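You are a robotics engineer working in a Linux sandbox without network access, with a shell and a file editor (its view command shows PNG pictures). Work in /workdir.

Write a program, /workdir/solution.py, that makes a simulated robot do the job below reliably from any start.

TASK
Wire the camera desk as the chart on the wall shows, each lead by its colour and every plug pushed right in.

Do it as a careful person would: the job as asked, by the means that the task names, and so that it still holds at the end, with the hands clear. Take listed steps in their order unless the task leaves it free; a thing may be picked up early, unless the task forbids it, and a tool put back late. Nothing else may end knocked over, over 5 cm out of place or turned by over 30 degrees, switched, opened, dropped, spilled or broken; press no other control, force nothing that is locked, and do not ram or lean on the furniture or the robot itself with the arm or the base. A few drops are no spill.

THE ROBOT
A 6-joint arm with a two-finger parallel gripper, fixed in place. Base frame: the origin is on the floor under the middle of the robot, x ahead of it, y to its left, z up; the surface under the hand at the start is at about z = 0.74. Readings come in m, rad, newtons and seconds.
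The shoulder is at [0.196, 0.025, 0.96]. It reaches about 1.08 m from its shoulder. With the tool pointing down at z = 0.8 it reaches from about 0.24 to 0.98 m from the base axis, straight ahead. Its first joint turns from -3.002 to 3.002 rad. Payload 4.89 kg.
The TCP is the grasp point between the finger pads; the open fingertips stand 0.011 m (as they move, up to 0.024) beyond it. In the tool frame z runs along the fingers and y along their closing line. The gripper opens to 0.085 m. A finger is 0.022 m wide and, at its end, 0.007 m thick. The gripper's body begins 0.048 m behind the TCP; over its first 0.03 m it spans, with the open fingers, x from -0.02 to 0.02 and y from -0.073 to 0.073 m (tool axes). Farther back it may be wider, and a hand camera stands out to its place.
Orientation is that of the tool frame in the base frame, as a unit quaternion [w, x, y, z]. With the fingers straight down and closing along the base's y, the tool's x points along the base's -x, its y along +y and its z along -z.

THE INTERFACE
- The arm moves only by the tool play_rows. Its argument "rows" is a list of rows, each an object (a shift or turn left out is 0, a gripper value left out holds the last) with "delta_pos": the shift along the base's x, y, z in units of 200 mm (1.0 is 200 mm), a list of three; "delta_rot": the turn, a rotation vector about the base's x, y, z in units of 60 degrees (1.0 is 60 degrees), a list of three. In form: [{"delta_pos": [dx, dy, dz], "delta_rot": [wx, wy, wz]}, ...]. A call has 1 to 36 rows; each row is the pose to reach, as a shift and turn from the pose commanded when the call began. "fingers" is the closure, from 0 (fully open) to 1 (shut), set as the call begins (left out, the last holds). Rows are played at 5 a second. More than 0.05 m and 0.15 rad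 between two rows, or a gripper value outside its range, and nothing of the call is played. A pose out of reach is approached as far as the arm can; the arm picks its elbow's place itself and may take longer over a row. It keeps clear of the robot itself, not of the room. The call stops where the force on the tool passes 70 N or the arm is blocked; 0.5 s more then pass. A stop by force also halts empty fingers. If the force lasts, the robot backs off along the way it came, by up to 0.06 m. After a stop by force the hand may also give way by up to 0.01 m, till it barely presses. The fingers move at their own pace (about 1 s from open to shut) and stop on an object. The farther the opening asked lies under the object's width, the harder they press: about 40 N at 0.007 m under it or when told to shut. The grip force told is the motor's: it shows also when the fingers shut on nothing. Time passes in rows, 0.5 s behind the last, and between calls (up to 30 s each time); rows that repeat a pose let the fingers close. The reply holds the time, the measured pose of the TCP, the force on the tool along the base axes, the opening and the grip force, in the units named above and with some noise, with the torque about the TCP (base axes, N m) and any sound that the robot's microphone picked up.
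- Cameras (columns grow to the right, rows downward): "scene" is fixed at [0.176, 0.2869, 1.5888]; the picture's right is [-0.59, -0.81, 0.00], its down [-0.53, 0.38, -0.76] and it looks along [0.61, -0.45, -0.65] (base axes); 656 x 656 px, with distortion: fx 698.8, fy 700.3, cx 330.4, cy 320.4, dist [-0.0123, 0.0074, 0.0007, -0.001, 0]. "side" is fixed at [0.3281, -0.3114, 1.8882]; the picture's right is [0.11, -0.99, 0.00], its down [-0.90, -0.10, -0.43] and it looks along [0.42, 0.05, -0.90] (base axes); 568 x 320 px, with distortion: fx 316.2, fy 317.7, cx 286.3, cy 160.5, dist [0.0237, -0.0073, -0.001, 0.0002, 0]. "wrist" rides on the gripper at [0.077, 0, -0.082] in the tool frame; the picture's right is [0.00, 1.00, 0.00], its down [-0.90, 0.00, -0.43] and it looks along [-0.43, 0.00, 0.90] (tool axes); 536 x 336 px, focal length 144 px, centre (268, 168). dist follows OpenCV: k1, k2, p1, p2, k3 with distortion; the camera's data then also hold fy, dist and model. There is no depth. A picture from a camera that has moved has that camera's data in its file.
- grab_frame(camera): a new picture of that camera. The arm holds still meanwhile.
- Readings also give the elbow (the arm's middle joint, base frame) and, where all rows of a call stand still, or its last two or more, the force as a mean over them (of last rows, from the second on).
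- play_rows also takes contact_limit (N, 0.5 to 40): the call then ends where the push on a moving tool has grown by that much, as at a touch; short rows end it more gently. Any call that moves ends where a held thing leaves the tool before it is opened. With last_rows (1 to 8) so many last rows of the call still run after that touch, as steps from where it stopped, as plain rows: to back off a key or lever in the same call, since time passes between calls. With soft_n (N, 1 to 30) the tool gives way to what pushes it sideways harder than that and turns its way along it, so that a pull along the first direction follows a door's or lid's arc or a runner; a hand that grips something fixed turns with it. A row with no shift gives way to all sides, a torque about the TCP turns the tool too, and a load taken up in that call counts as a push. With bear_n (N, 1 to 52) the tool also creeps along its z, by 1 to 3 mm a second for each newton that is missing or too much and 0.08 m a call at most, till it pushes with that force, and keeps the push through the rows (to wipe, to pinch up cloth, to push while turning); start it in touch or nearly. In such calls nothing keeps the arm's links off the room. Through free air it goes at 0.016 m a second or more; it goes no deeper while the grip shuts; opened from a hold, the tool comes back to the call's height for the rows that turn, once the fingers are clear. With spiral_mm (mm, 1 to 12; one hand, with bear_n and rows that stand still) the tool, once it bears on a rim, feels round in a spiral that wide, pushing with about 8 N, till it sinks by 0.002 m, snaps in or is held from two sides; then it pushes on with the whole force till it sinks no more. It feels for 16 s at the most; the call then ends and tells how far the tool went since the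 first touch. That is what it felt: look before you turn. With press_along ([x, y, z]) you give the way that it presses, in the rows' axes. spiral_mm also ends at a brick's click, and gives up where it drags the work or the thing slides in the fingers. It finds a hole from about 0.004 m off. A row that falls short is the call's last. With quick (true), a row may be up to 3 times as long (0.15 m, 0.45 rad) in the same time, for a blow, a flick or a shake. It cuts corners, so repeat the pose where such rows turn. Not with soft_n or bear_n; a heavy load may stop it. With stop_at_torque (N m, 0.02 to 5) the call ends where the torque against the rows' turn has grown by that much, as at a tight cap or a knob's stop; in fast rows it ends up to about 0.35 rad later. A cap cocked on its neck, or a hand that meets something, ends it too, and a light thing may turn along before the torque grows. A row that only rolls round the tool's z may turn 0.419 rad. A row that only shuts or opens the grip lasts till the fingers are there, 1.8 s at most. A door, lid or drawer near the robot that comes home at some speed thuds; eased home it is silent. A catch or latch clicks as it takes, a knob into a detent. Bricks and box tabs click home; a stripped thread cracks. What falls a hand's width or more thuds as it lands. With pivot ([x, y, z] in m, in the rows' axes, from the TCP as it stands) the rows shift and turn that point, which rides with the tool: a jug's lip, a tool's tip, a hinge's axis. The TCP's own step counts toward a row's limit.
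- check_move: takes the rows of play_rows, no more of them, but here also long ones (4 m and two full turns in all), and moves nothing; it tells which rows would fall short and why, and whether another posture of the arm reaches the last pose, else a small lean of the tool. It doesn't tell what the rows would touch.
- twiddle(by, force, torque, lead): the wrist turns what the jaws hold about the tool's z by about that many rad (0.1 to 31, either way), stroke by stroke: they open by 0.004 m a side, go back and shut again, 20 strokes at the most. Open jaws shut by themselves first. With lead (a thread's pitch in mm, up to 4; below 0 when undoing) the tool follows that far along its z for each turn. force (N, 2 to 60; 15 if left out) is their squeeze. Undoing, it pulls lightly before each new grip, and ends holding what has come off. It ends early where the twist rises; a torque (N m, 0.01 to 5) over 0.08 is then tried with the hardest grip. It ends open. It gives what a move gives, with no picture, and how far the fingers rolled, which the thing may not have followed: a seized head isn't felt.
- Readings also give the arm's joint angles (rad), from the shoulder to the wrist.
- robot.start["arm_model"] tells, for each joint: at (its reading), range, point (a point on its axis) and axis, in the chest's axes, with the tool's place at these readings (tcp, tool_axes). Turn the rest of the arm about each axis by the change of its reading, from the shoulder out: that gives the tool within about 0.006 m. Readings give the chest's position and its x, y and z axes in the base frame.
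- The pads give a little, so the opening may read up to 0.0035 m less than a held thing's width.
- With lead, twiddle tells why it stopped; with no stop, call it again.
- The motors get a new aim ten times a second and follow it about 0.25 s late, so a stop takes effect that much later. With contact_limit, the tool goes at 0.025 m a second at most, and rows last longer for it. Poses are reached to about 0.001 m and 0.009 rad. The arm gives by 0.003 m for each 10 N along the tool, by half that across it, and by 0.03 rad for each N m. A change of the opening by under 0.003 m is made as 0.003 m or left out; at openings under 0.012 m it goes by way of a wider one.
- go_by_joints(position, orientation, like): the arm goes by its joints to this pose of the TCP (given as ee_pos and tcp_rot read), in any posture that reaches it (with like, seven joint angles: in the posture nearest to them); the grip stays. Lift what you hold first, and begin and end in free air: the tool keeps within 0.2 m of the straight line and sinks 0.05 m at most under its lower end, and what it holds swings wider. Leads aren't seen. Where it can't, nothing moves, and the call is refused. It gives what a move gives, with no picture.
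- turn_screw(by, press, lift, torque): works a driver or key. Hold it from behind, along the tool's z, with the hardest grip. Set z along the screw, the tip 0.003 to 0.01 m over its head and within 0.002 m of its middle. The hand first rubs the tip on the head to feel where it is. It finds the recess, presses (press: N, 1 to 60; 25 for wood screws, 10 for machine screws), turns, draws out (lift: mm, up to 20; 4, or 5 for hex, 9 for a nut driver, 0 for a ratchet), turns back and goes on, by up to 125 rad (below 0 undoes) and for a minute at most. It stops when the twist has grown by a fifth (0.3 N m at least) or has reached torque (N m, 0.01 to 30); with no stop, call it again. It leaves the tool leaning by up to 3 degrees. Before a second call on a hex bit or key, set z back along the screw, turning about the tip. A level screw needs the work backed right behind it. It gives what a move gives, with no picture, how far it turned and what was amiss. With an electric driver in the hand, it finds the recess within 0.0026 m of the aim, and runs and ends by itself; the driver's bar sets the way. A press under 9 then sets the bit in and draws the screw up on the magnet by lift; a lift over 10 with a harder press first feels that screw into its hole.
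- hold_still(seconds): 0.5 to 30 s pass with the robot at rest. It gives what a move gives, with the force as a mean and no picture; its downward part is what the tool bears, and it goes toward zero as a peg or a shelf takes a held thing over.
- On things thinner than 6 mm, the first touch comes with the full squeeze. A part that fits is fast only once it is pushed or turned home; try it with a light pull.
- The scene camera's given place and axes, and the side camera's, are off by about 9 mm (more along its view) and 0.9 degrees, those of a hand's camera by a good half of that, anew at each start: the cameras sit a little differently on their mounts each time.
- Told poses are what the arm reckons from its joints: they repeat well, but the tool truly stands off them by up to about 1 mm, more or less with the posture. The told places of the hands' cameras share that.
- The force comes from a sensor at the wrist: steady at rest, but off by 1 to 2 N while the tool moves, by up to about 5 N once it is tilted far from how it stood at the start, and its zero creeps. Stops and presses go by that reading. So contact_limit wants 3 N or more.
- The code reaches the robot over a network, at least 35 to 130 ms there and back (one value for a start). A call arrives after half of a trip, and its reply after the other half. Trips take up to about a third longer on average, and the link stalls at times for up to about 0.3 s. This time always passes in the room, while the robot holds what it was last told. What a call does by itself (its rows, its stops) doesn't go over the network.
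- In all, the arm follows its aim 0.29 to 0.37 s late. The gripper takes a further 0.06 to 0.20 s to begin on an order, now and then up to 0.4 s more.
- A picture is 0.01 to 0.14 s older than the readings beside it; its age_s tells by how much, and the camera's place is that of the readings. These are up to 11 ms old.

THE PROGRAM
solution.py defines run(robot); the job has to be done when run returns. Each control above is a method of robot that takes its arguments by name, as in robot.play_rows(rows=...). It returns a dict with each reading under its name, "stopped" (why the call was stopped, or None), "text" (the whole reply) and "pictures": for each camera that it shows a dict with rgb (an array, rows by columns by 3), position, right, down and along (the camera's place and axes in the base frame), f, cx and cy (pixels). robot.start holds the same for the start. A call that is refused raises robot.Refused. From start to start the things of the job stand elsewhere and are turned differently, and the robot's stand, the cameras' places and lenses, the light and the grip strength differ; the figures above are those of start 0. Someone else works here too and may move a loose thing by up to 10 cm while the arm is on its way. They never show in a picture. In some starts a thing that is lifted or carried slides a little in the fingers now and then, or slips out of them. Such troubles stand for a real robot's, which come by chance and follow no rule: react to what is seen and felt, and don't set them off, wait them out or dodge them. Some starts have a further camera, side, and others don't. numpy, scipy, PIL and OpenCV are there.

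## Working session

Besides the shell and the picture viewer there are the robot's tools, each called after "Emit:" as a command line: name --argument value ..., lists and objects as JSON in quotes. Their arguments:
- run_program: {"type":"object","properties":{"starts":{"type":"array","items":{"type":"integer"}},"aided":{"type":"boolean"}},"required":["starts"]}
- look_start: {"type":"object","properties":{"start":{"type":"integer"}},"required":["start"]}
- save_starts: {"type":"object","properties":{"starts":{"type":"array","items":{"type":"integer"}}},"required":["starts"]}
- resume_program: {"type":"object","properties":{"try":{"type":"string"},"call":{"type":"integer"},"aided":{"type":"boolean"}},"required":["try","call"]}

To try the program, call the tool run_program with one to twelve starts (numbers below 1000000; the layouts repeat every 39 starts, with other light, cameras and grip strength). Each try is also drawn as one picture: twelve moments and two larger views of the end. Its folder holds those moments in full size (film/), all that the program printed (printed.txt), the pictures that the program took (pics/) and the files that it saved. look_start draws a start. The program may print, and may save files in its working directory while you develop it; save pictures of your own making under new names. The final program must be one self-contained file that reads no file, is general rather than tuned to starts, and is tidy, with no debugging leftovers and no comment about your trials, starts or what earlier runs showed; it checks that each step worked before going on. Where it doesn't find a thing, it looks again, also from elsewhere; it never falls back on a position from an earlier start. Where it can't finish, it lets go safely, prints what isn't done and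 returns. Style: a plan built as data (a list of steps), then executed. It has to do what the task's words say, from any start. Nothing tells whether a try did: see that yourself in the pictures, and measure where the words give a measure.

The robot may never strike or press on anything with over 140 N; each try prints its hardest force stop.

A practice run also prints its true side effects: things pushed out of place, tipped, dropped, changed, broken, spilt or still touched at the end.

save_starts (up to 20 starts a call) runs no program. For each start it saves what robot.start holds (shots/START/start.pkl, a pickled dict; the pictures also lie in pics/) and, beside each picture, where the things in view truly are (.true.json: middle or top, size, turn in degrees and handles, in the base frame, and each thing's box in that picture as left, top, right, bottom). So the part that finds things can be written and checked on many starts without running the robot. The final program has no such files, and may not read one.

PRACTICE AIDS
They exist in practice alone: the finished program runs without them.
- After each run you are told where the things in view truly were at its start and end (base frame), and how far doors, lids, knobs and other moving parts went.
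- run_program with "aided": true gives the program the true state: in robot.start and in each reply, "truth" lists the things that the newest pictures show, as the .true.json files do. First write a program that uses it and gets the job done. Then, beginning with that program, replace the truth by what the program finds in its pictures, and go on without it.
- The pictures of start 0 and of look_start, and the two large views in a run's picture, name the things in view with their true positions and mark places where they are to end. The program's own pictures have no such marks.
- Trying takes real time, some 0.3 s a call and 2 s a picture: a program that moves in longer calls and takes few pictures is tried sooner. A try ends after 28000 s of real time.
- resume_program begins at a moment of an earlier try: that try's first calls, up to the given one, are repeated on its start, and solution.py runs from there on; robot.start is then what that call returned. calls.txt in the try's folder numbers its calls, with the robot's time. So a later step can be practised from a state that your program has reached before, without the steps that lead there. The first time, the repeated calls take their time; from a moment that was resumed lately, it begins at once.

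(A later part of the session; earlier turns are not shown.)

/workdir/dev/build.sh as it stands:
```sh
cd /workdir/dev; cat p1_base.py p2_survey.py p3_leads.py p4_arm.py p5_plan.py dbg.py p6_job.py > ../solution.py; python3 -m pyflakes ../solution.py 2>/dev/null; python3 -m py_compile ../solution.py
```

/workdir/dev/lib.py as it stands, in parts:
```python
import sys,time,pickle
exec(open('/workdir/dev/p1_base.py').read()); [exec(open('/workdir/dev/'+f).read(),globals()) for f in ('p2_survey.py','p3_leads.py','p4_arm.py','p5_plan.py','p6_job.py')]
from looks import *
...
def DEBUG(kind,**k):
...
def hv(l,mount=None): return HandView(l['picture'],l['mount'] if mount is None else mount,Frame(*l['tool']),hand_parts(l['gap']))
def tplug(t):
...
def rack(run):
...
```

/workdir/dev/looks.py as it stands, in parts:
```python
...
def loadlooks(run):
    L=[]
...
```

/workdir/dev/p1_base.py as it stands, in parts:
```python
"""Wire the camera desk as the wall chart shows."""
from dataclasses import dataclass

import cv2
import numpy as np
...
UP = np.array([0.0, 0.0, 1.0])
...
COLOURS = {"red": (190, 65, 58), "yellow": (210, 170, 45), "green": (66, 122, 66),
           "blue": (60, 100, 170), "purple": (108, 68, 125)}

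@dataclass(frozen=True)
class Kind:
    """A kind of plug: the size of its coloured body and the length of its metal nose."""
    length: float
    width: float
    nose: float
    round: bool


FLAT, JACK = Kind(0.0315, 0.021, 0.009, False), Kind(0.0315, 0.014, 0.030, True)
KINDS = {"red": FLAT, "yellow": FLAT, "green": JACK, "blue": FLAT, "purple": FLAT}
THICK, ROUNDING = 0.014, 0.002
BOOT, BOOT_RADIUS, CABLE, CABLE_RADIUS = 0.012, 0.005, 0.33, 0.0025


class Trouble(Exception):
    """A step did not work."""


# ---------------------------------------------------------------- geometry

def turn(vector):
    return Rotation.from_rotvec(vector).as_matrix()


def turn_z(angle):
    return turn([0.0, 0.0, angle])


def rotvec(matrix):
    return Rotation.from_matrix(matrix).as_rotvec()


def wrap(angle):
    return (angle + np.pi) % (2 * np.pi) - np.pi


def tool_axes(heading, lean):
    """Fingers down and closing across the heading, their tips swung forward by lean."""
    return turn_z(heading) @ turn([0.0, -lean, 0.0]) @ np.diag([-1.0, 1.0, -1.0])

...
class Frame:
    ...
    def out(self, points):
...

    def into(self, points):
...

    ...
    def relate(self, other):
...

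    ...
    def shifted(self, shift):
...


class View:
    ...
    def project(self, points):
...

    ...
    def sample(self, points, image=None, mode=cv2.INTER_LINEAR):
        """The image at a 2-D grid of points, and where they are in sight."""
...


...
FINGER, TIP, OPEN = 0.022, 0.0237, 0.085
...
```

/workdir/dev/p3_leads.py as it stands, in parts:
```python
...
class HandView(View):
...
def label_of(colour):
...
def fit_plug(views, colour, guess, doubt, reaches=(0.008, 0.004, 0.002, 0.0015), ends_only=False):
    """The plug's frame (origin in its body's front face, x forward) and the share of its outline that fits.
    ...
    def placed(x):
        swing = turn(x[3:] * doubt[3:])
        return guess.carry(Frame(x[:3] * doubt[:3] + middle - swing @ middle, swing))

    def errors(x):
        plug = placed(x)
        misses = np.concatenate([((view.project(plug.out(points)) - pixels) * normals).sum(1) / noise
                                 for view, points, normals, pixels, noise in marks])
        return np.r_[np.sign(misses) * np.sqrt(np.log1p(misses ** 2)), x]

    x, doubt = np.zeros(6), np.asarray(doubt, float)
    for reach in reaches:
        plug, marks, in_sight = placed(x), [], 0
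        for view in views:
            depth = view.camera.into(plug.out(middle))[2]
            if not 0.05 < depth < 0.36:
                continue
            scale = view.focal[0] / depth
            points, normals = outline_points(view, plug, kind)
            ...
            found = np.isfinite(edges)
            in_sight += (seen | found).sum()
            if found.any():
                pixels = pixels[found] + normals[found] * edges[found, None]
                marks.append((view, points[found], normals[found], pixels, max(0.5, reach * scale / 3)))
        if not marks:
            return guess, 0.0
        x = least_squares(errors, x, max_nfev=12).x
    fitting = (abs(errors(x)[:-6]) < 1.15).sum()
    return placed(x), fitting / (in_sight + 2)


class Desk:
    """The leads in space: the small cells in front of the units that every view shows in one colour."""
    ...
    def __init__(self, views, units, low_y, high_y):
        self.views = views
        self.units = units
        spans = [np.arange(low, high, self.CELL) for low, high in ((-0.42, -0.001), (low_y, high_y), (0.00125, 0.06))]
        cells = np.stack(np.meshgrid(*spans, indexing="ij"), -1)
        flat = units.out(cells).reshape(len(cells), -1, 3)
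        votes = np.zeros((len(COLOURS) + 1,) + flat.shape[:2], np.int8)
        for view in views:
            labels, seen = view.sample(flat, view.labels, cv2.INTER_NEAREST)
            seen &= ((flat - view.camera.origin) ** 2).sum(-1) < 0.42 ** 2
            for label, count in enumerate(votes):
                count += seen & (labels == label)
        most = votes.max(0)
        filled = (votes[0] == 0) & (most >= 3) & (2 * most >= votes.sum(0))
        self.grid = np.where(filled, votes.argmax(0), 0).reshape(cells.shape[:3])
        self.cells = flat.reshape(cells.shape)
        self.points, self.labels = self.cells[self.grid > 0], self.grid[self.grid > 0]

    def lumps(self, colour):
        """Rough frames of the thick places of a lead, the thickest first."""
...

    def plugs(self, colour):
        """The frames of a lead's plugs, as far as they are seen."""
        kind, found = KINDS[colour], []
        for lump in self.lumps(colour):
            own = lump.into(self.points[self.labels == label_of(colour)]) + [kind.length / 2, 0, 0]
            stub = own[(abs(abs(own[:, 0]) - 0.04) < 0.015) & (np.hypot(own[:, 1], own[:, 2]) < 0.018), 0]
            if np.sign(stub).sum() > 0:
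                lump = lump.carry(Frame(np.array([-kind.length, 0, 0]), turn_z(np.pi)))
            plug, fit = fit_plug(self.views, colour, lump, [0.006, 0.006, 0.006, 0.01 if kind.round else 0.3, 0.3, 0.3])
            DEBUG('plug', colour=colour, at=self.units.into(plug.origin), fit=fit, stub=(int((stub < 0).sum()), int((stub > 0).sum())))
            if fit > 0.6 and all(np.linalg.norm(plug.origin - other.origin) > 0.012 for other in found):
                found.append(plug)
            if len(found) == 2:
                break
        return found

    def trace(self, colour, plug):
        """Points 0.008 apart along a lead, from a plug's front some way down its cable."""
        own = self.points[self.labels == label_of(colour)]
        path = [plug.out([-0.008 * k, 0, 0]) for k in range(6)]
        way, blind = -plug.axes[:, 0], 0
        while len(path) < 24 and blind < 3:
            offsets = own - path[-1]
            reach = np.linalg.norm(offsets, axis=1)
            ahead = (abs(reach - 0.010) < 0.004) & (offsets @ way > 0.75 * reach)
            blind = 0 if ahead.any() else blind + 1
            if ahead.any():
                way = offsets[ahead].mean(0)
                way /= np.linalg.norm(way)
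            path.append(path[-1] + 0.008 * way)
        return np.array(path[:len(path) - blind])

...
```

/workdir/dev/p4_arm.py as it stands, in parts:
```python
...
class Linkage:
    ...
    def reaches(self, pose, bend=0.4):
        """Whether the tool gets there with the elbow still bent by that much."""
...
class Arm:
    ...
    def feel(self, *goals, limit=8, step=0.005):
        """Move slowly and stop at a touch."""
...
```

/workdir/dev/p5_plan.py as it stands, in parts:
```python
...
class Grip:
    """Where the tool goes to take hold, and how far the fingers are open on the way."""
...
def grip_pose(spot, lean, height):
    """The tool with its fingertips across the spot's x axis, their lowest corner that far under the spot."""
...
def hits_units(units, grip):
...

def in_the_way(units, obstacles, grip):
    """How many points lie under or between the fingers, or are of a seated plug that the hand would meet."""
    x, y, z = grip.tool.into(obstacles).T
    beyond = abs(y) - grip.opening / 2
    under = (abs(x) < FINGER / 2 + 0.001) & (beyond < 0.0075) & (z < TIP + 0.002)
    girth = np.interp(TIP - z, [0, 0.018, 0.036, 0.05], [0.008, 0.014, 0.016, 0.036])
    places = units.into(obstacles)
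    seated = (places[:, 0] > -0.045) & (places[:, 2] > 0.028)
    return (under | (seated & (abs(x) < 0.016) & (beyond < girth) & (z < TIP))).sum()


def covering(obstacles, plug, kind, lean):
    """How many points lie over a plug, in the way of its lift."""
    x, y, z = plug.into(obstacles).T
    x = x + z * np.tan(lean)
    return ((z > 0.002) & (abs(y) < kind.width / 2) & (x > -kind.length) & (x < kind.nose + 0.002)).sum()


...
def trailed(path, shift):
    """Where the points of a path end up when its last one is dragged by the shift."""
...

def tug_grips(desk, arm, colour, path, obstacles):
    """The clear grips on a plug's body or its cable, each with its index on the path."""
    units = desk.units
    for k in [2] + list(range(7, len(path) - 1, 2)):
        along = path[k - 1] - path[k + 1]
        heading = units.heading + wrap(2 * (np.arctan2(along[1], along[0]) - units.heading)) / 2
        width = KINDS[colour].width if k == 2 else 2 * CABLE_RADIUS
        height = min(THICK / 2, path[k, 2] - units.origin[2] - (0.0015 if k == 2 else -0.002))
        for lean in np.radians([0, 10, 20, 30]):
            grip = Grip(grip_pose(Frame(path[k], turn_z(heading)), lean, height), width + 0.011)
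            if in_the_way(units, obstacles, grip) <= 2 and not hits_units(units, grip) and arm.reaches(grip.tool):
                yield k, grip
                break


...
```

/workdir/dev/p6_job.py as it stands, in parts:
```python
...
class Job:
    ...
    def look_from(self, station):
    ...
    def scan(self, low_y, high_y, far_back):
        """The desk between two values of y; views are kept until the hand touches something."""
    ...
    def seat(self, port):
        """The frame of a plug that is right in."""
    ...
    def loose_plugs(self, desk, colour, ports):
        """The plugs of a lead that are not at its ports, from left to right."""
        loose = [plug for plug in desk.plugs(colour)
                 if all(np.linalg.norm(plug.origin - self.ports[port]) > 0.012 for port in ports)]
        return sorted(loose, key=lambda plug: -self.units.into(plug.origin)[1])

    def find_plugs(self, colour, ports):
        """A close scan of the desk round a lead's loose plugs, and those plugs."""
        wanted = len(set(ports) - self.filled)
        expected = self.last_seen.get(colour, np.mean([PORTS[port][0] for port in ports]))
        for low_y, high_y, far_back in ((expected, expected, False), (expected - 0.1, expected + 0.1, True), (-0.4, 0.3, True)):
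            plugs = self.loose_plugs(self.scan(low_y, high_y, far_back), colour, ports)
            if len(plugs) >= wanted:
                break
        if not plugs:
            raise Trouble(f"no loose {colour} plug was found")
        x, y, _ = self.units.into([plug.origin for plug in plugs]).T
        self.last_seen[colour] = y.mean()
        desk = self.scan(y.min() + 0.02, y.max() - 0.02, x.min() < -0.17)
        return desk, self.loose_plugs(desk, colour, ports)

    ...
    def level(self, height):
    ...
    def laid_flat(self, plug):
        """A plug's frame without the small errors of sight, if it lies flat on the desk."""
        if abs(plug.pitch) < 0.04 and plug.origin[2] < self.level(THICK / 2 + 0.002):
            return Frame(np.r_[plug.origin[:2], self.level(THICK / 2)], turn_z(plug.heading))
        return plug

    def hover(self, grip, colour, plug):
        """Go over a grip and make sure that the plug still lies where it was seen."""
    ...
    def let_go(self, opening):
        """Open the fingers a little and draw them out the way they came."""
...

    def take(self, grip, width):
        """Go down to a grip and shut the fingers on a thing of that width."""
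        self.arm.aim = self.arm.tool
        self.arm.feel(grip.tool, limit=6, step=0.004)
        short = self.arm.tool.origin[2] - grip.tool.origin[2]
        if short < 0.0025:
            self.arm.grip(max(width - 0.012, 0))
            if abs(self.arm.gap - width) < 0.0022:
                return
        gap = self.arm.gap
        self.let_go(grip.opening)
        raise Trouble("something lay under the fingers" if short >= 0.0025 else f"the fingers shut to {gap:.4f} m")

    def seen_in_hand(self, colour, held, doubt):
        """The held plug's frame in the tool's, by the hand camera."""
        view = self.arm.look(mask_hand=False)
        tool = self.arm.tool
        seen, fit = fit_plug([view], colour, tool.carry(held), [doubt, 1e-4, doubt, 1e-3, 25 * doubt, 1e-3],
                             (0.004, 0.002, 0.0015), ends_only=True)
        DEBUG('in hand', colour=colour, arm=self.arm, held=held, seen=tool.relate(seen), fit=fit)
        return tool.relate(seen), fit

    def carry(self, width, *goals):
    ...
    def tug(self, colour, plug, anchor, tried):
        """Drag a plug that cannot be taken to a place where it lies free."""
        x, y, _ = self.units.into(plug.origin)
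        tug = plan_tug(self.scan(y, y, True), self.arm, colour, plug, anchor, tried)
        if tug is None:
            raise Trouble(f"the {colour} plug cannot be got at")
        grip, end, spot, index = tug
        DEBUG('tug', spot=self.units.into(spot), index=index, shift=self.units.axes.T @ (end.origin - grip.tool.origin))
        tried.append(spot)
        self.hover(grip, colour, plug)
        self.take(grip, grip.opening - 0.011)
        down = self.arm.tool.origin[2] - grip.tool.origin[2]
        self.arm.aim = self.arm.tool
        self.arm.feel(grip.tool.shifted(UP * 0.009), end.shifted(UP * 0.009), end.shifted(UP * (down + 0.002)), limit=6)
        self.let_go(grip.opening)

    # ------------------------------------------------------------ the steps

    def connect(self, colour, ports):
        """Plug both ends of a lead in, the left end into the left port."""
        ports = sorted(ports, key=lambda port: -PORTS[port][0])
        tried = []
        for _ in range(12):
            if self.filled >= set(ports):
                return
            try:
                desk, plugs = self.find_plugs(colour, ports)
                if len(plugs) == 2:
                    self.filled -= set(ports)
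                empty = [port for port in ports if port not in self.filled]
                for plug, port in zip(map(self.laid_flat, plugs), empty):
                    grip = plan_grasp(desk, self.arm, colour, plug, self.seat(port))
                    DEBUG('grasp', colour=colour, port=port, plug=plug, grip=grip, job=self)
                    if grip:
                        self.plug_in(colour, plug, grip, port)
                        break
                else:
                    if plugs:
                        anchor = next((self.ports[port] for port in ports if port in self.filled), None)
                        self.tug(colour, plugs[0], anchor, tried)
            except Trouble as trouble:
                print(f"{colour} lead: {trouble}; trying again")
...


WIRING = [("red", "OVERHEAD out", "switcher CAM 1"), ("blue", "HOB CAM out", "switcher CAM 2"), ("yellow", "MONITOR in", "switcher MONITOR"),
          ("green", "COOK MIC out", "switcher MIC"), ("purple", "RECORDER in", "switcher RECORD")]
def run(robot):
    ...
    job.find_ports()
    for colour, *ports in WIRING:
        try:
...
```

View /workdir/dev/a.png

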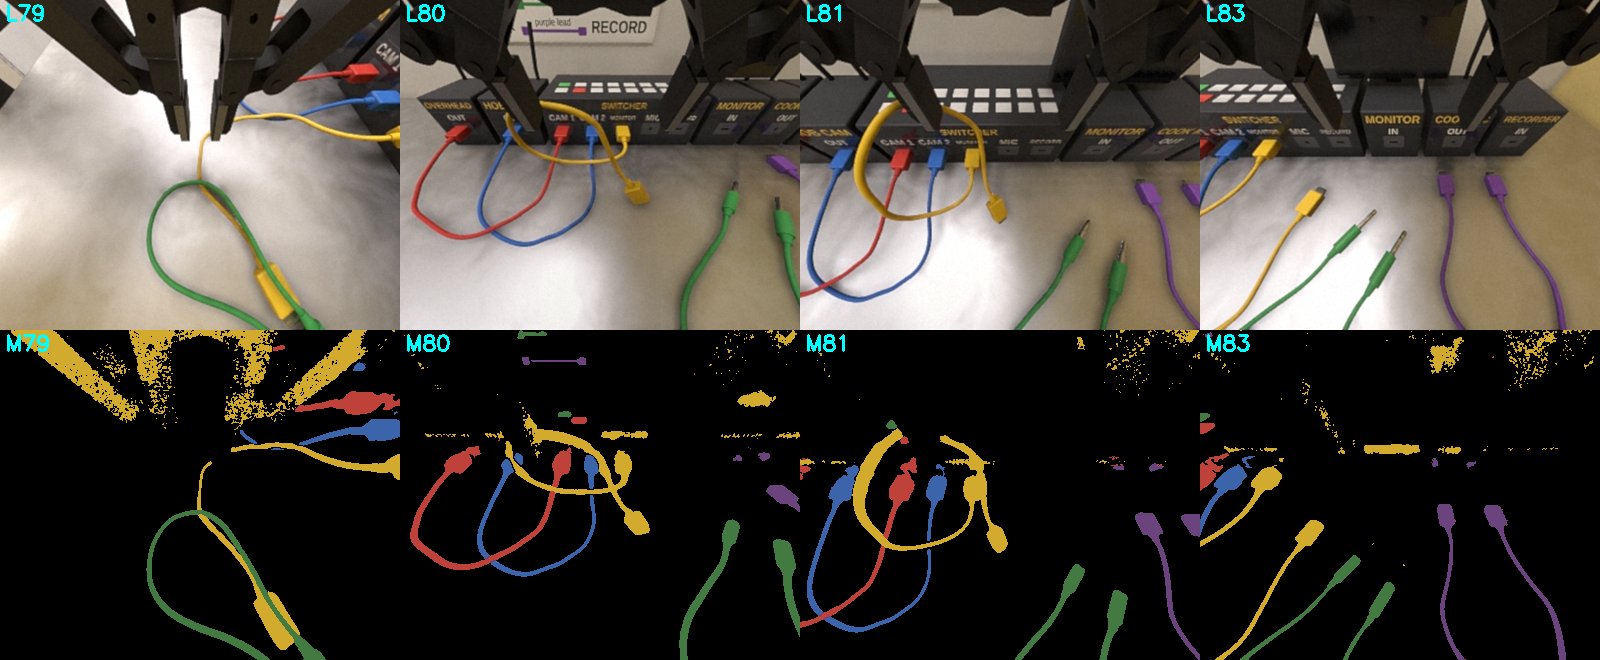

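```bash
cd /workdir/dev; python3 - <<'E'
s=open('p3_leads.py').read()
s=s.replace("swing = turn(x[3:] * doubt[3:])","swing = turn(x[3:6] * doubt[3:])")
s=s.replace('''        misses = np.concatenate([((view.project(plug.out(points)) - pixels) * normals).sum(1) / noise
''','''        misses = np.concatenate([(((view.project(plug.out(points)) - pixels) * normals).sum(1) + bleed * x[6]) / noise
''')
s=s.replace("x, doubt = np.zeros(6), np.asarray(doubt, float)","# The seventh unknown is how far the colour bleeds over the outline.\n    x, doubt, bleed = np.zeros(7), np.asarray(doubt, float), 0.3 if len(views) > 1 else 0.01")
s=s.replace("errors(x)[:-6]","errors(x)[:-7]")
s=s.replace("filled = (votes[0] == 0) & (most >= 3) & (2 * most >= votes.sum(0))","total = votes.sum(0)\n        filled = (votes[0] <= total // 9) & (most >= 3) & (2 * most >= total)")
s+='''
    def crowding(self, colour, plug):
        """The colour of the other lead that has most of itself close to a plug, or None."""
        near = np.linalg.norm(self.points - plug.out([-0.016, 0, 0]), axis=1) < 0.03
        counts = np.bincount(self.labels[near & (self.labels != label_of(colour))], minlength=1)
        return list(COLOURS)[counts.argmax() - 1] if counts.max() > 4 else None
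'''
open('p3_leads.py','w').write(s)

s=open('p5_plan.py').read()
a=s.index("def tug_grips")
s=s[:a]+'''@dataclass
class Tug:
    """A grip on a plug's body or on its cable, and where the tool drags it."""
    grip: Grip
    width: float
    spot: np.ndarray
    end: Grip


def tug_grips(desk, arm, colour, path, obstacles):
    """The clear grips on a plug's body or its cable: index on the path, width and grip."""
    units = desk.units
    for k in [1, 2, 3] + list(range(7, len(path) - 1, 2)):
        along = path[k - 1] - path[k + 1]
        heading = units.heading + wrap(2 * (np.arctan2(along[1], along[0]) - units.heading)) / 2
        width, floor = (KINDS[colour].width, 0.0015) if k < 4 else (2 * CABLE_RADIUS, -0.0025)
        height = min(THICK / 2 - min(floor, 0), path[k, 2] - units.origin[2] - floor)
        for lean, room in product(np.radians([0, 10, 20, 30]), (0.012, 0.007)):
            grip = Grip(grip_pose(Frame(path[k], turn_z(heading)), lean, height), width + room)
            if in_the_way(units, obstacles, grip) <= 2 and not hits_units(units, grip) and arm.reaches(grip.tool):
                yield k, width, grip
                break


def plan_tug(desk, arm, colour, plug, anchor, tried):
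    """The tug after which a plug most likely lies free, or None.

    anchor is where the lead's other end is plugged in, if it is; tried holds the spots of earlier tugs.
    """
    units, kind, path = desk.units, KINDS[colour], desk.trace(colour, plug)
    obstacles = desk.obstacles(colour, path)
    heights = obstacles[:, 2] - units.origin[2]
    anything, raised = cKDTree(obstacles[:, :2]), cKDTree(obstacles[heights > 0.012, :2])
    turned = wrap(plug.heading - units.heading)
    options = []
    for k, width, grip in tug_grips(desk, arm, colour, path, obstacles):
        by_body = k < 4
        low = obstacles[(heights < 0.016) & (heights > (0.007 if by_body else 0)), :2] - path[2, :2]
        backward = np.arctan2(*(path[k + 1] - path[k - 1])[1::-1])
        swing = turn_z(-np.sign(turned) * np.clip(abs(turned) - 0.5, 0, 1.5) if by_body else 0.0)
        veers = np.radians(np.arange(-180, 180, 20) if by_body else np.arange(-60, 61, 20))
        for veer, distance in product(veers, (0.02, 0.035, 0.05, 0.075, 0.1, 0.13)):
            shift = turn_z(backward + veer)[:, 0] * distance
            end = path[k] + shift
            body = end + (path[:5] - path[k]) @ swing.T if by_body else trailed(path[:k + 1], shift)[:5]
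            x, y, _ = units.into(np.r_[body, [end]]).T
            if x.min() < -0.34 or x.max() > -0.02 - kind.nose or y.min() < -0.48 or y.max() > 0.42:
                continue
            if anchor is not None and np.linalg.norm(end - anchor) > CABLE - 0.008 * k:
                continue
            room = min(anything.query(body[:, :2])[0].min(), 0.032)
            track = path[k, :2] + np.linspace(0.012, distance, 8)[:, None] * shift[:2] / distance
            brushing = np.maximum(0.022 - raised.query(track)[0], 0).max()
            # What lies low in the plug's own track is pushed along with it.
            travel = (body[2] - path[2])[:2]
            ahead, aside = (low @ np.array([travel, travel[::-1] * [-1, 1]]).T / np.linalg.norm(travel)).T
            ploughed = ((ahead > 0.008) & (ahead < np.linalg.norm(travel) + 0.012) & (abs(aside) < 0.012)).sum() > 4
            skew = abs(wrap(np.arctan2(*(body[0] - body[4])[1::-1]) - units.heading))
            cost = 1000 * (2 * brushing - room) + 18 * ploughed + 30 * distance + 8 * max(skew - 0.7, 0)
            cost += 0 if by_body else 2 + 0.4 * k + 1.5 * abs(veer)
            cost += sum(6 for spot in tried if np.linalg.norm(spot - path[k]) < 0.012)
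            tool = Frame(end + swing @ (grip.tool.origin - path[k]), swing @ grip.tool.axes)
            options.append((cost, Tug(grip, width, path[k], Grip(tool, width + (0.011 if by_body else 0.04)))))
    for _, tug in sorted(options, key=lambda option: option[0])[:200]:
        if not hits_units(units, tug.end) and not meets_seated(units, obstacles, tug.end) and arm.reaches(tug.end.tool):
            return tug
    return None
'''
a=s.index("def in_the_way"); b=s.index("def covering")
s=s[:a]+'''def meets_seated(units, obstacles, grip):
    """How many points of plugs that stand out of their ports the hand would meet."""
    places = units.into(obstacles)
    x, y, z = grip.tool.into(obstacles[(places[:, 0] > -0.04) & (places[:, 2] > 0.028)]).T
    girth = np.interp(TIP - z, [0, 0.018, 0.036, 0.05], [0.008, 0.014, 0.016, 0.036])
    return ((abs(x) < 0.016) & (abs(y) < grip.opening / 2 + girth) & (z < TIP)).sum()


def in_the_way(units, obstacles, grip):
    """How many points lie under or between the fingers, or would stop the hand."""
    x, y, z = grip.tool.into(obstacles).T
    under = (abs(x) < FINGER / 2 + 0.001) & (abs(y) < grip.opening / 2 + 0.0075) & (z < TIP + 0.002)
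    return under.sum() + meets_seated(units, obstacles, grip)


'''+s[b:]
open('p5_plan.py','w').write(s)

s=open('p1_base.py').read()
s=s.replace("from dataclasses import dataclass\n","from dataclasses import dataclass\nfrom itertools import product\n")
s=s.replace('''    """A step did not work."""
''','''    """A step did not work."""


class Covered(Exception):
    """Another loose lead lies in the way."""

    def __init__(self, colour):
        super().__init__(f"the {colour} lead lies in the way")
        self.colour = colour
''')
open('p1_base.py','w').write(s)

s=open('p6_job.py').read()
s=s.replace('''        for low_y, high_y, far_back in ((expected, expected, False), (expected - 0.1, expected + 0.1, True), (-0.4, 0.3, True)):
            plugs = self.loose_plugs(self.scan(low_y, high_y, far_back), colour, ports)
            if len(plugs) >= wanted:
                break
''','''        for low_y, high_y, far_back in ((expected, expected, False), (expected - 0.05, expected + 0.05, True), (-0.4, 0.3, True)):
            plugs = self.loose_plugs(self.scan(low_y, high_y, far_back), colour, ports)
            if len(plugs) >= wanted:
                break
            if far_back or not plugs:
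                self.views = {}
''')
s=s.replace("desk = self.scan(y.min() + 0.02, y.max() - 0.02, x.min() < -0.17)","desk = self.scan(y.min(), y.max(), x.min() < -0.15)")
s=s.replace("if abs(plug.pitch) < 0.04 and","if abs(plug.pitch) < 0.045 and")
a=s.index("    def take("); b=s.index("    def seen_in_hand")
s=s[:a]+'''    def take(self, grip, width):
        """Go down to a grip, or to the desk if that is higher, and shut the fingers on a thing of that width."""
        arm = self.arm
        arm.aim = arm.tool
        arm.feel(grip.tool, limit=6, step=0.004)
        sunk = min(grip.tool.out([FINGER / 2, 0, TIP])[2] - self.level(0.0), 0.0)
        if arm.tool.origin[2] > grip.tool.origin[2] - sunk + 0.0025:
            self.let_go(grip.opening)
            raise Trouble("something lay under the fingers")
        arm.grip(max(width - 0.012, 0))
        gap = arm.gap
        if abs(gap - width) > 0.0022:
            self.let_go(grip.opening)
            raise Trouble(f"the fingers shut to {gap:.4f} m")

'''+s[b:]
a=s.index("        grip, end, spot, index = tug"); b=s.index("    # ------------------------------------------------------------ the steps")
s=s[:a]+'''        DEBUG('tug', spot=self.units.into(tug.spot), width=tug.width, shift=self.units.axes.T @ (tug.end.tool.origin - tug.grip.tool.origin))
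        tried.append(tug.spot)
        self.hover(tug.grip, colour, plug)
        self.take(tug.grip, tug.width)
        arm = self.arm
        arm.aim = start = arm.tool
        end = tug.end.tool.shifted(UP * (start.origin[2] - tug.grip.tool.origin[2]))
        # A cable is let go just over the desk with the fingers wide, lest it cling to a pad.
        laid = [end.shifted(UP * 0.001)] if tug.width > 0.01 else []
        arm.feel(start.shifted(UP * 0.008), end.shifted(UP * 0.008), *laid, limit=6)
        self.let_go(tug.end.opening)

'''+s[b:]
s=s.replace('''    def connect(self, colour, ports):
        """Plug both ends of a lead in, the left end into the left port."""''','''    def connect(self, colour, ports, yields_to):
        """Plug both ends of a lead in, the left end into the left port."""''')
s=s.replace('''                    if plugs:
                        anchor''','''                    if plugs:
                        if desk.crowding(colour, plugs[0]) in yields_to:
                            raise Covered(desk.crowding(colour, plugs[0]))
                        anchor''')
a=s.index("    for colour, *ports in WIRING:")
s=s[:a]+'''    pending, postponed = list(WIRING), set()
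    while pending:
        step = colour, *ports = pending.pop(0)
        later = [other[0] for other in pending]
        try:
            job.connect(colour, ports, [] if colour in postponed else later)
        except Covered as covered:
            DEBUG('postponed', colour=colour, by=covered.colour)
            postponed.add(colour)
            pending.insert(0, pending.pop(later.index(covered.colour)))
            pending.insert(1, step)
        except Trouble as trouble:
            print(trouble)
    job.look_from((-0.25, 0, 0.27, 0, 20))
    DEBUG('end', job=job)
'''
open('p6_job.py','w').write(s)
E
bash build.sh
cat > t14.py <<'E'
exec(open('lib.py').read())
run='008_start0'; U,ports,mount=rack(run); L=loadlooks(run)
for idx in (range(57,62),range(106,111),range(73-4,78),range(22,28)):
    D=Desk([hv(L[i]) for i in idx],U,-0.3,0.4); c='yellow' if idx[0]>30 else 'red'
    for p in D.plugs(c):
        t=min((t for t in L[idx[-1]]['truth'] if t['name']==c+' plug'),key=lambda t:np.linalg.norm(tplug(t).origin-p.origin))
        r=tplug(t).relate(p); print(idx,U.into(p.origin).round(3),(r.origin*1000).round(1),np.degrees(rotvec(r.axes)).round(1))
E
python3 t14.py; python3 t8.py | grep -v float | cut -c1-220 | head -8
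```

```text
range(57, 62) [-0.     0.     0.041] [0.2 0.2 1.9] [2.  0.9 1.7]
range(57, 62) [-0.073 -0.084  0.008] [0.5 0.6 1.7] [-3.2 -1.   1.4]
range(106, 111) [-0.     0.     0.041] [0.2 0.3 1.8] [4.5 1.1 2.4]
range(106, 111) [-0.072 -0.08   0.009] [0.3 0.5 2.1] [-2.8 -0.2  0.9]
range(69, 78) [-0.     0.     0.041] [-0.1  0.3  1.8] [ 1.3 -2.3 -0.7]
range(69, 78) [-0.176 -0.141  0.008] [ 0.1 -0.3  1.9] [-0.2 -2.2  0.8]
range(22, 28) [0.    0.286 0.041] [0.6 0.7 1.8] [2.3 0.  3. ]
range(22, 28) [-0.081  0.186  0.008] [-0.4 -0.   1.9] [ 0.4 -1.2  0.5]
   r [0.2 0.8 1.7] [ 0. -1.  0.] t90 | r [0.2 0.6 1.6] [-1. -1.  0.] t90 | y [-0.2  0.6  1.8] [-0.  0. -0.] t90 | y [-0.   0.4  1.8] [-3. -0. -0.] t90 | g [0.4 0.1 1.5] [-0. -1.  0.] t90
   g [0.9 1.1 1.6] [-0. -1.  1.] t90 | b [0.3 0.4 0.4] [-1.  3.  0.] t86 | b [0.6 0.7 1.4] [ 0. -0.  0.] t90 | p [-0.4  0.9  1.2] [ 1. -1.  1.] t90 | p [0.  1.1 1.3] [-1. -0.  0.] t90
   r [-0.1  0.3  1.8] [-3.  0. -0.] t90 | r [0.5 0.3 1.7] [-2.  0.  0.] t90 | y [0.4 0.4 2.6] [-4. -1. -0.] t90 | y [0.8 0.  2.6] [-3. -1.  0.] t90 | g [0.8 0.3 2.1] [ 0. -1. -0.] t90
   g [0.4 0.9 2. ] [-0. -1. -0.] t90 | b [ 0.  -0.1  2.4] [-4. -1. -1.] t90 | b [-0.4  0.4  2.8] [-7. -1. -0.] t90 | p [0.5 0.6 1.1] [-1. -0.  0.] t90 | p [0.3 0.6 1.1] [-1. -1.  0.] t90
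   r [0.8 0.  3. ] [-9. -3. -2.] t90 | r [0.2 0.3 2.5] [-7. -1. -0.] t90 | y [-0.4 -0.3  2.9] [-7. -1. -0.] t90 | y [0.  0.1 2.5] [-8. -1.  1.] t90 | g [0.2 0.6 1.7] [-0. -1. -0.] t90
   g [0.3 0.  2. ] [ 0. -1.  0.] t90 | b [-0.4  0.7  1.7] [-5.  0.  0.] t90 | b [-0.4  0.1  1.8] [-3.  0.  0.] t90 | p [-32.   -0.5   0.9] [   0.   -2. -180.] t90 | p [-0.8 -0.3  0.9] [-1. -0.  0.] t90
   r [-0.2  0.   2.4] [-3. -1. -1.] t90 | r [-0.1  0.2  2.3] [-1. -0. -0.] t90 | y [-0.   0.4  2.2] [-2. -1.  1.] t90 | y [ 0.1 -0.1  2. ] [-2. -0.  1.] t90 | g [1.  0.6 2. ] [-0.  0.  1.] t89
   g [1.2 0.4 1.7] [-0. -1.  1.] t90 | b [0.8 0.5 2.5] [ 0. -1.  0.] t90 | b [-0.3  0.9  2.2] [ 0. -1.  1.] t90 | p [ 0.1 -0.   1.6] [ 1. -0. -0.] t90 | p [-0.  -0.1  1.6] [ 0.  0. -1.] t90
```

```bash
cd /workdir/dev; python3 - <<'E'
s=open('p3_leads.py').read()
a=s.index("    def plugs(self, colour):"); b=s.index("    def trace(")
s=s[:a]+'''    def shows(self, colour, points):
        """In what share of their sightings the points have that colour."""
        sightings = [view.sample(points[None], view.labels, cv2.INTER_NEAREST) for view in self.views]
        labels = np.concatenate([labels[seen] for labels, seen in sightings])
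        return (labels == label_of(colour)).sum() / max(len(labels), 1)

    def plugs(self, colour):
        """The frames of a lead's plugs, as far as they are seen."""
        kind, found = KINDS[colour], []
        doubt = [0.006, 0.006, 0.006, 0.01 if kind.round else 0.3, 0.3, 0.3]
        stub = np.array([[0.009, 0, 0], [0.012, 0, 0], [0.015, 0, 0]])
        for lump in self.lumps(colour):
            # Each end is tried as the front; the boot is at the back.
            ways = [lump, lump.carry(Frame(np.array([-kind.length, 0, 0]), turn_z(np.pi)))]
            fits = [fit_plug(self.views, colour, way, doubt) for way in ways]
            boots = [self.shows(colour, plug.out(-stub - [kind.length, 0, 0])) - self.shows(colour, plug.out(stub)) for plug, _ in fits]
            plug, fit = max(zip(fits, boots), key=lambda both: both[0][1] + 0.5 * both[1])[0]
            DEBUG('plug', colour=colour, at=self.units.into(plug.origin), fit=fit, stub=(np.round(boots, 2), [round(float(f), 2) for _, f in fits]))
            if fit > 0.6 and all(np.linalg.norm(plug.origin - other.origin) > 0.012 for other in found):
                found.append(plug)
            if len(found) == 2:
                break
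        return found

'''+s[b:]
open('p3_leads.py','w').write(s)
s=open('p6_job.py').read()
s=s.replace('''        if abs(plug.pitch) < 0.045 and plug.origin[2] < self.level(THICK / 2 + 0.002):''','''        if abs(plug.pitch) < 0.05 and plug.origin[2] < self.level(THICK / 2 + 0.0032):''')
s=s.replace('''turn_z(plug.heading))
        return plug
''','''turn_z(plug.heading))
        # The shaded underside makes a plug seem higher than it is.
        return plug.shifted(-0.001 * UP)
''')
s=s.replace('''        loose = [plug for plug in desk.plugs(colour)
                 if all(np.linalg.norm(plug.origin - self.ports[port]) > 0.012 for port in ports)]
''','''        middle = [-KINDS[colour].length / 2, 0, 0]
        loose = [plug for plug in desk.plugs(colour)
                 if all(np.linalg.norm(plug.out(middle) - self.seat(port).out(middle)) > 0.012 for port in ports)]
''')
open('p6_job.py','w').write(s)
E
bash build.sh; sed -i 's/fits.append(round(k\[.fit.\],2))/fits.append((float(round(k["fit"],2)),float(abs(k["stub"][0]).max())))/' t8.py; python3 t8.py | grep -E "^[0-9]|180" | cut -c1-220
```

```text
2 10 0.5 1.4 1.8 [(0.98, 1.0), (0.99, 0.95), (0.95, 0.97), (0.98, 0.97), (0.96, 1.0), (0.98, 1.0), (0.92, 0.93), (0.98, 1.0), (0.98, 1.0), (0.97, 1.0)]
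7 10 0.5 1.6 2.2 [(0.96, 1.0), (0.92, 0.86), (0.94, 0.83), (0.96, 0.85), (0.97, 0.93), (0.96, 0.96), (0.91, 0.96), (0.86, 1.0), (0.95, 1.0), (0.87, 1.0)]
8 10 0.5 1.6 2.3 [(0.89, 0.78), (0.92, 0.85), (0.95, 0.8), (0.94, 0.87), (0.96, 1.0), (0.91, 0.96), (0.91, 1.0), (0.94, 1.0), (0.94, 1.0), (0.89, 1.0)]
11 10 0.5 1.4 2.2 [(0.99, 0.92), (0.98, 0.93), (0.97, 0.87), (0.97, 0.9), (0.99, 0.63), (0.97, 1.0), (0.97, 0.83), (0.97, 0.97), (0.98, 1.0), (0.97, 1.0)]
22 10 0.5 1.5 2.0 [(0.97, 0.96), (0.99, 1.0), (0.98, 0.97), (0.97, 1.0), (0.98, 0.77), (0.98, 0.88), (0.95, 0.96), (0.97, 0.96), (0.99, 1.0), (0.97, 0.94)]
26 10 0.5 1.3 2.4 [(0.95, 0.77), (0.96, 0.91), (0.97, 0.9), (0.94, 1.0), (0.96, 0.96), (0.96, 0.96), (0.91, 0.96), (0.89, 0.97), (0.97, 0.95), (0.98, 1.0)]
27 10 0.5 1.5 1.8 [(0.96, 0.86), (0.92, 0.75), (0.95, 0.9), (0.96, 0.97), (0.99, 0.96), (0.98, 0.96), (0.95, 0.74), (0.97, 0.93), (0.99, 1.0), (0.97, 1.0)]
30 10 0.4 1.2 1.9 [(0.96, 1.0), (0.96, 1.0), (0.93, 0.93), (0.92, 0.97), (0.97, 0.73), (0.93, 0.92), (0.9, 0.96), (0.88, 0.9), (0.92, 0.67), (0.96, 0.94)]
```

Emit:
run_program --starts '[7,2,11,26]' --aided true

```text
start 7: the program ran to its end; ended at 748 s after 490 calls; force stops 0; side effects: none; picture: runs/009_start7/film.png
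truly, at the start (base frame, m): red lead middle [0.51, -0.041, 0.743]; red plug middle [0.624, -0.019, 0.747], turned -98.0 degrees; red plug middle [0.613, -0.093, 0.747], turned -98.0 degrees; blue lead middle [0.612, -0.046, 0.751]; blue plug middle [0.723, -0.008, 0.747], turned -90.0 degrees; blue plug middle [0.723, -0.083, 0.747], turned -90.0 degrees; yellow lead middle [0.642, -0.217, 0.743]; yellow plug middle [0.732, -0.144, 0.747], turned -70.0 degrees; yellow plug middle [0.758, -0.215, 0.747], turned -70.0 degrees; green lead middle [0.625, -0.459, 0.743]; green plug middle [0.725, -0.404, 0.747], turned -64.0 degrees; green plug middle [0.757, -0.471, 0.747], turned -64.0 degrees; purple lead middle [0.511, -0.596, 0.743]; purple plug middle [0.598, -0.519, 0.747], turned -67.0 degrees; purple plug middle [0.627, -0.588, 0.747], turned -67.0 degrees
truly, at the end (base frame, m): red lead middle [0.671, -0.025, 0.763]; red plug middle [0.775, 0.065, 0.78], turned -89.0 degrees; red plug middle [0.775, -0.115, 0.78], turned -90.0 degrees; blue lead middle [0.667, -0.1, 0.763]; blue plug middle [0.775, -0.03, 0.78], turned -90.0 degrees; blue plug middle [0.775, -0.168, 0.78], turned -91.0 degrees; yellow lead middle [0.673, -0.315, 0.76]; yellow plug middle [0.775, -0.221, 0.78], turned -89.0 degrees; yellow plug middle [0.775, -0.41, 0.78], turned -91.0 degrees; green lead middle [0.681, -0.379, 0.76]; green plug middle [0.786, -0.273, 0.78], turned -90.0 degrees; green plug middle [0.786, -0.505, 0.78], turned -90.0 degrees; purple lead middle [0.686, -0.463, 0.767]; purple plug middle [0.775, -0.326, 0.78], turned -89.0 degrees; purple plug middle [0.775, -0.6, 0.78], turned -91.0 degrees
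red lead: something lay under the fingers; trying again
purple lead: the purple plug did not go into RECORDER in; trying again
END {'tug': 4, 'TROUBLE': 2, 'search': 0} clock 748.4 filled 10

start 2: the program ran to its end; ended at 475 s after 300 calls; force stops 0; side effects: none; picture: runs/009_start2/film.png
truly, at the start (base frame, m): red lead middle [0.63, -0.074, 0.743]; red plug middle [0.719, 0.0, 0.747], turned -69.0 degrees; red plug middle [0.746, -0.07, 0.747], turned -69.0 degrees; blue lead middle [0.618, -0.204, 0.745]; blue plug middle [0.711, -0.13, 0.747], turned -70.0 degrees; blue plug middle [0.731, -0.204, 0.748], turned -70.0 degrees; yellow lead middle [0.646, -0.305, 0.744]; yellow plug middle [0.753, -0.269, 0.747], turned -91.0 degrees; yellow plug middle [0.758, -0.345, 0.747], turned -92.0 degrees; green lead middle [0.625, -0.349, 0.746]; green plug middle [0.746, -0.308, 0.747], turned -87.0 degrees; green plug middle [0.745, -0.383, 0.747], turned -89.0 degrees; purple lead middle [0.603, -0.54, 0.743]; purple plug middle [0.718, -0.552, 0.747], turned -115.0 degrees; purple plug middle [0.687, -0.62, 0.747], turned -115.0 degrees
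truly, at the end (base frame, m): red lead middle [0.722, -0.075, 0.76]; red plug middle [0.825, 0.015, 0.78], turned -89.0 degrees; red plug middle [0.825, -0.165, 0.78], turned -91.0 degrees; blue lead middle [0.747, -0.195, 0.762]; blue plug middle [0.825, -0.08, 0.78], turned -89.0 degrees; blue plug middle [0.825, -0.219, 0.78], turned -88.0 degrees; yellow lead middle [0.731, -0.389, 0.761]; yellow plug middle [0.825, -0.27, 0.78], turned -89.0 degrees; yellow plug middle [0.823, -0.466, 0.78], turned -75.0 degrees; green lead middle [0.732, -0.425, 0.762]; green plug middle [0.836, -0.323, 0.78], turned -90.0 degrees; green plug middle [0.836, -0.555, 0.78], turned -90.0 degrees; purple lead middle [0.737, -0.513, 0.765]; purple plug middle [0.825, -0.376, 0.78], turned -88.0 degrees; purple plug middle [0.825, -0.65, 0.78], turned -91.0 degrees
END {'tug': 1, 'TROUBLE': 0, 'search': 0} clock 474.8 filled 10

start 11: the program ran to its end; ended at 477 s after 300 calls; force stops 0; side effects: none; picture: runs/009_start11/film.png
truly, at the start (base frame, m): red lead middle [0.675, -0.007, 0.743]; red plug middle [0.79, 0.012, 0.747], turned -99.0 degrees; red plug middle [0.778, -0.062, 0.747], turned -99.0 degrees; blue lead middle [0.694, -0.147, 0.743]; blue plug middle [0.809, -0.145, 0.747], turned -108.0 degrees; blue plug middle [0.787, -0.217, 0.747], turned -108.0 degrees; yellow lead middle [0.658, -0.388, 0.745]; yellow plug middle [0.744, -0.31, 0.747], turned -68.0 degrees; yellow plug middle [0.774, -0.379, 0.747], turned -66.0 degrees; green lead middle [0.657, -0.428, 0.745]; green plug middle [0.785, -0.483, 0.747], turned -126.0 degrees; green plug middle [0.72, -0.511, 0.747], turned -117.0 degrees; purple lead middle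 [0.575, -0.594, 0.743]; purple plug middle [0.686, -0.559, 0.747], turned -91.0 degrees; purple plug middle [0.684, -0.634, 0.747], turned -91.0 degrees
truly, at the end (base frame, m): red lead middle [0.721, -0.074, 0.762]; red plug middle [0.825, 0.015, 0.78], turned -89.0 degrees; red plug middle [0.825, -0.164, 0.779], turned -92.0 degrees; blue lead middle [0.719, -0.148, 0.76]; blue plug middle [0.825, -0.08, 0.78], turned -90.0 degrees; blue plug middle [0.825, -0.217, 0.78], turned -90.0 degrees; yellow lead middle [0.725, -0.374, 0.761]; yellow plug middle [0.825, -0.27, 0.78], turned -89.0 degrees; yellow plug middle [0.825, -0.46, 0.78], turned -90.0 degrees; green lead middle [0.743, -0.439, 0.768]; green plug middle [0.836, -0.555, 0.78], turned -91.0 degrees; green plug middle [0.836, -0.323, 0.78], turned -89.0 degrees; purple lead middle [0.736, -0.511, 0.774]; purple plug middle [0.825, -0.375, 0.78], turned -89.0 degrees; purple plug middle [0.825, -0.65, 0.779], turned -91.0 degrees
green lead: something lay under the fingers; trying again
END {'tug': 1, 'TROUBLE': 1, 'search': 0} clock 476.5 filled 10

start 26: the program ran to its end; ended at 569 s after 383 calls; force stops 0; side effects: none; picture: runs/009_start26/film.png
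truly, at the start (base frame, m): red lead middle [0.584, 0.01, 0.743]; red plug middle [0.681, 0.074, 0.747], turned -75.0 degrees; red plug middle [0.7, 0.002, 0.747], turned -75.0 degrees; blue lead middle [0.583, -0.156, 0.745]; blue plug middle [0.683, -0.101, 0.747], turned -81.0 degrees; blue plug middle [0.7, -0.175, 0.747], turned -81.0 degrees; yellow lead middle [0.538, -0.23, 0.744]; yellow plug middle [0.655, -0.231, 0.748], turned -110.0 degrees; yellow plug middle [0.625, -0.308, 0.747], turned -113.0 degrees; green lead middle [0.542, -0.451, 0.745]; green plug middle [0.639, -0.37, 0.747], turned -66.0 degrees; green plug middle [0.667, -0.441, 0.747], turned -69.0 degrees; purple lead middle [0.53, -0.539, 0.744]; purple plug middle [0.64, -0.506, 0.748], turned -93.0 degrees; purple plug middle [0.64, -0.587, 0.747], turned -95.0 degrees
truly, at the end (base frame, m): red lead middle [0.622, -0.025, 0.76]; red plug middle [0.725, 0.065, 0.78], turned -89.0 degrees; red plug middle [0.725, -0.115, 0.78], turned -90.0 degrees; blue lead middle [0.623, -0.121, 0.768]; blue plug middle [0.725, -0.03, 0.78], turned -89.0 degrees; blue plug middle [0.725, -0.168, 0.78], turned -90.0 degrees; yellow lead middle [0.629, -0.293, 0.762]; yellow plug middle [0.725, -0.219, 0.78], turned -92.0 degrees; yellow plug middle [0.725, -0.41, 0.78], turned -91.0 degrees; green lead middle [0.63, -0.389, 0.76]; green plug middle [0.736, -0.273, 0.78], turned -90.0 degrees; green plug middle [0.736, -0.505, 0.78], turned -90.0 degrees; purple lead middle [0.638, -0.461, 0.764]; purple plug middle [0.725, -0.325, 0.78], turned -90.0 degrees; purple plug middle [0.725, -0.6, 0.78], turned -91.0 degrees
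blue lead: the blue plug cannot be got at; trying again
END {'tug': 3, 'TROUBLE': 1, 'search': 0} clock 569.1 filled 10
```

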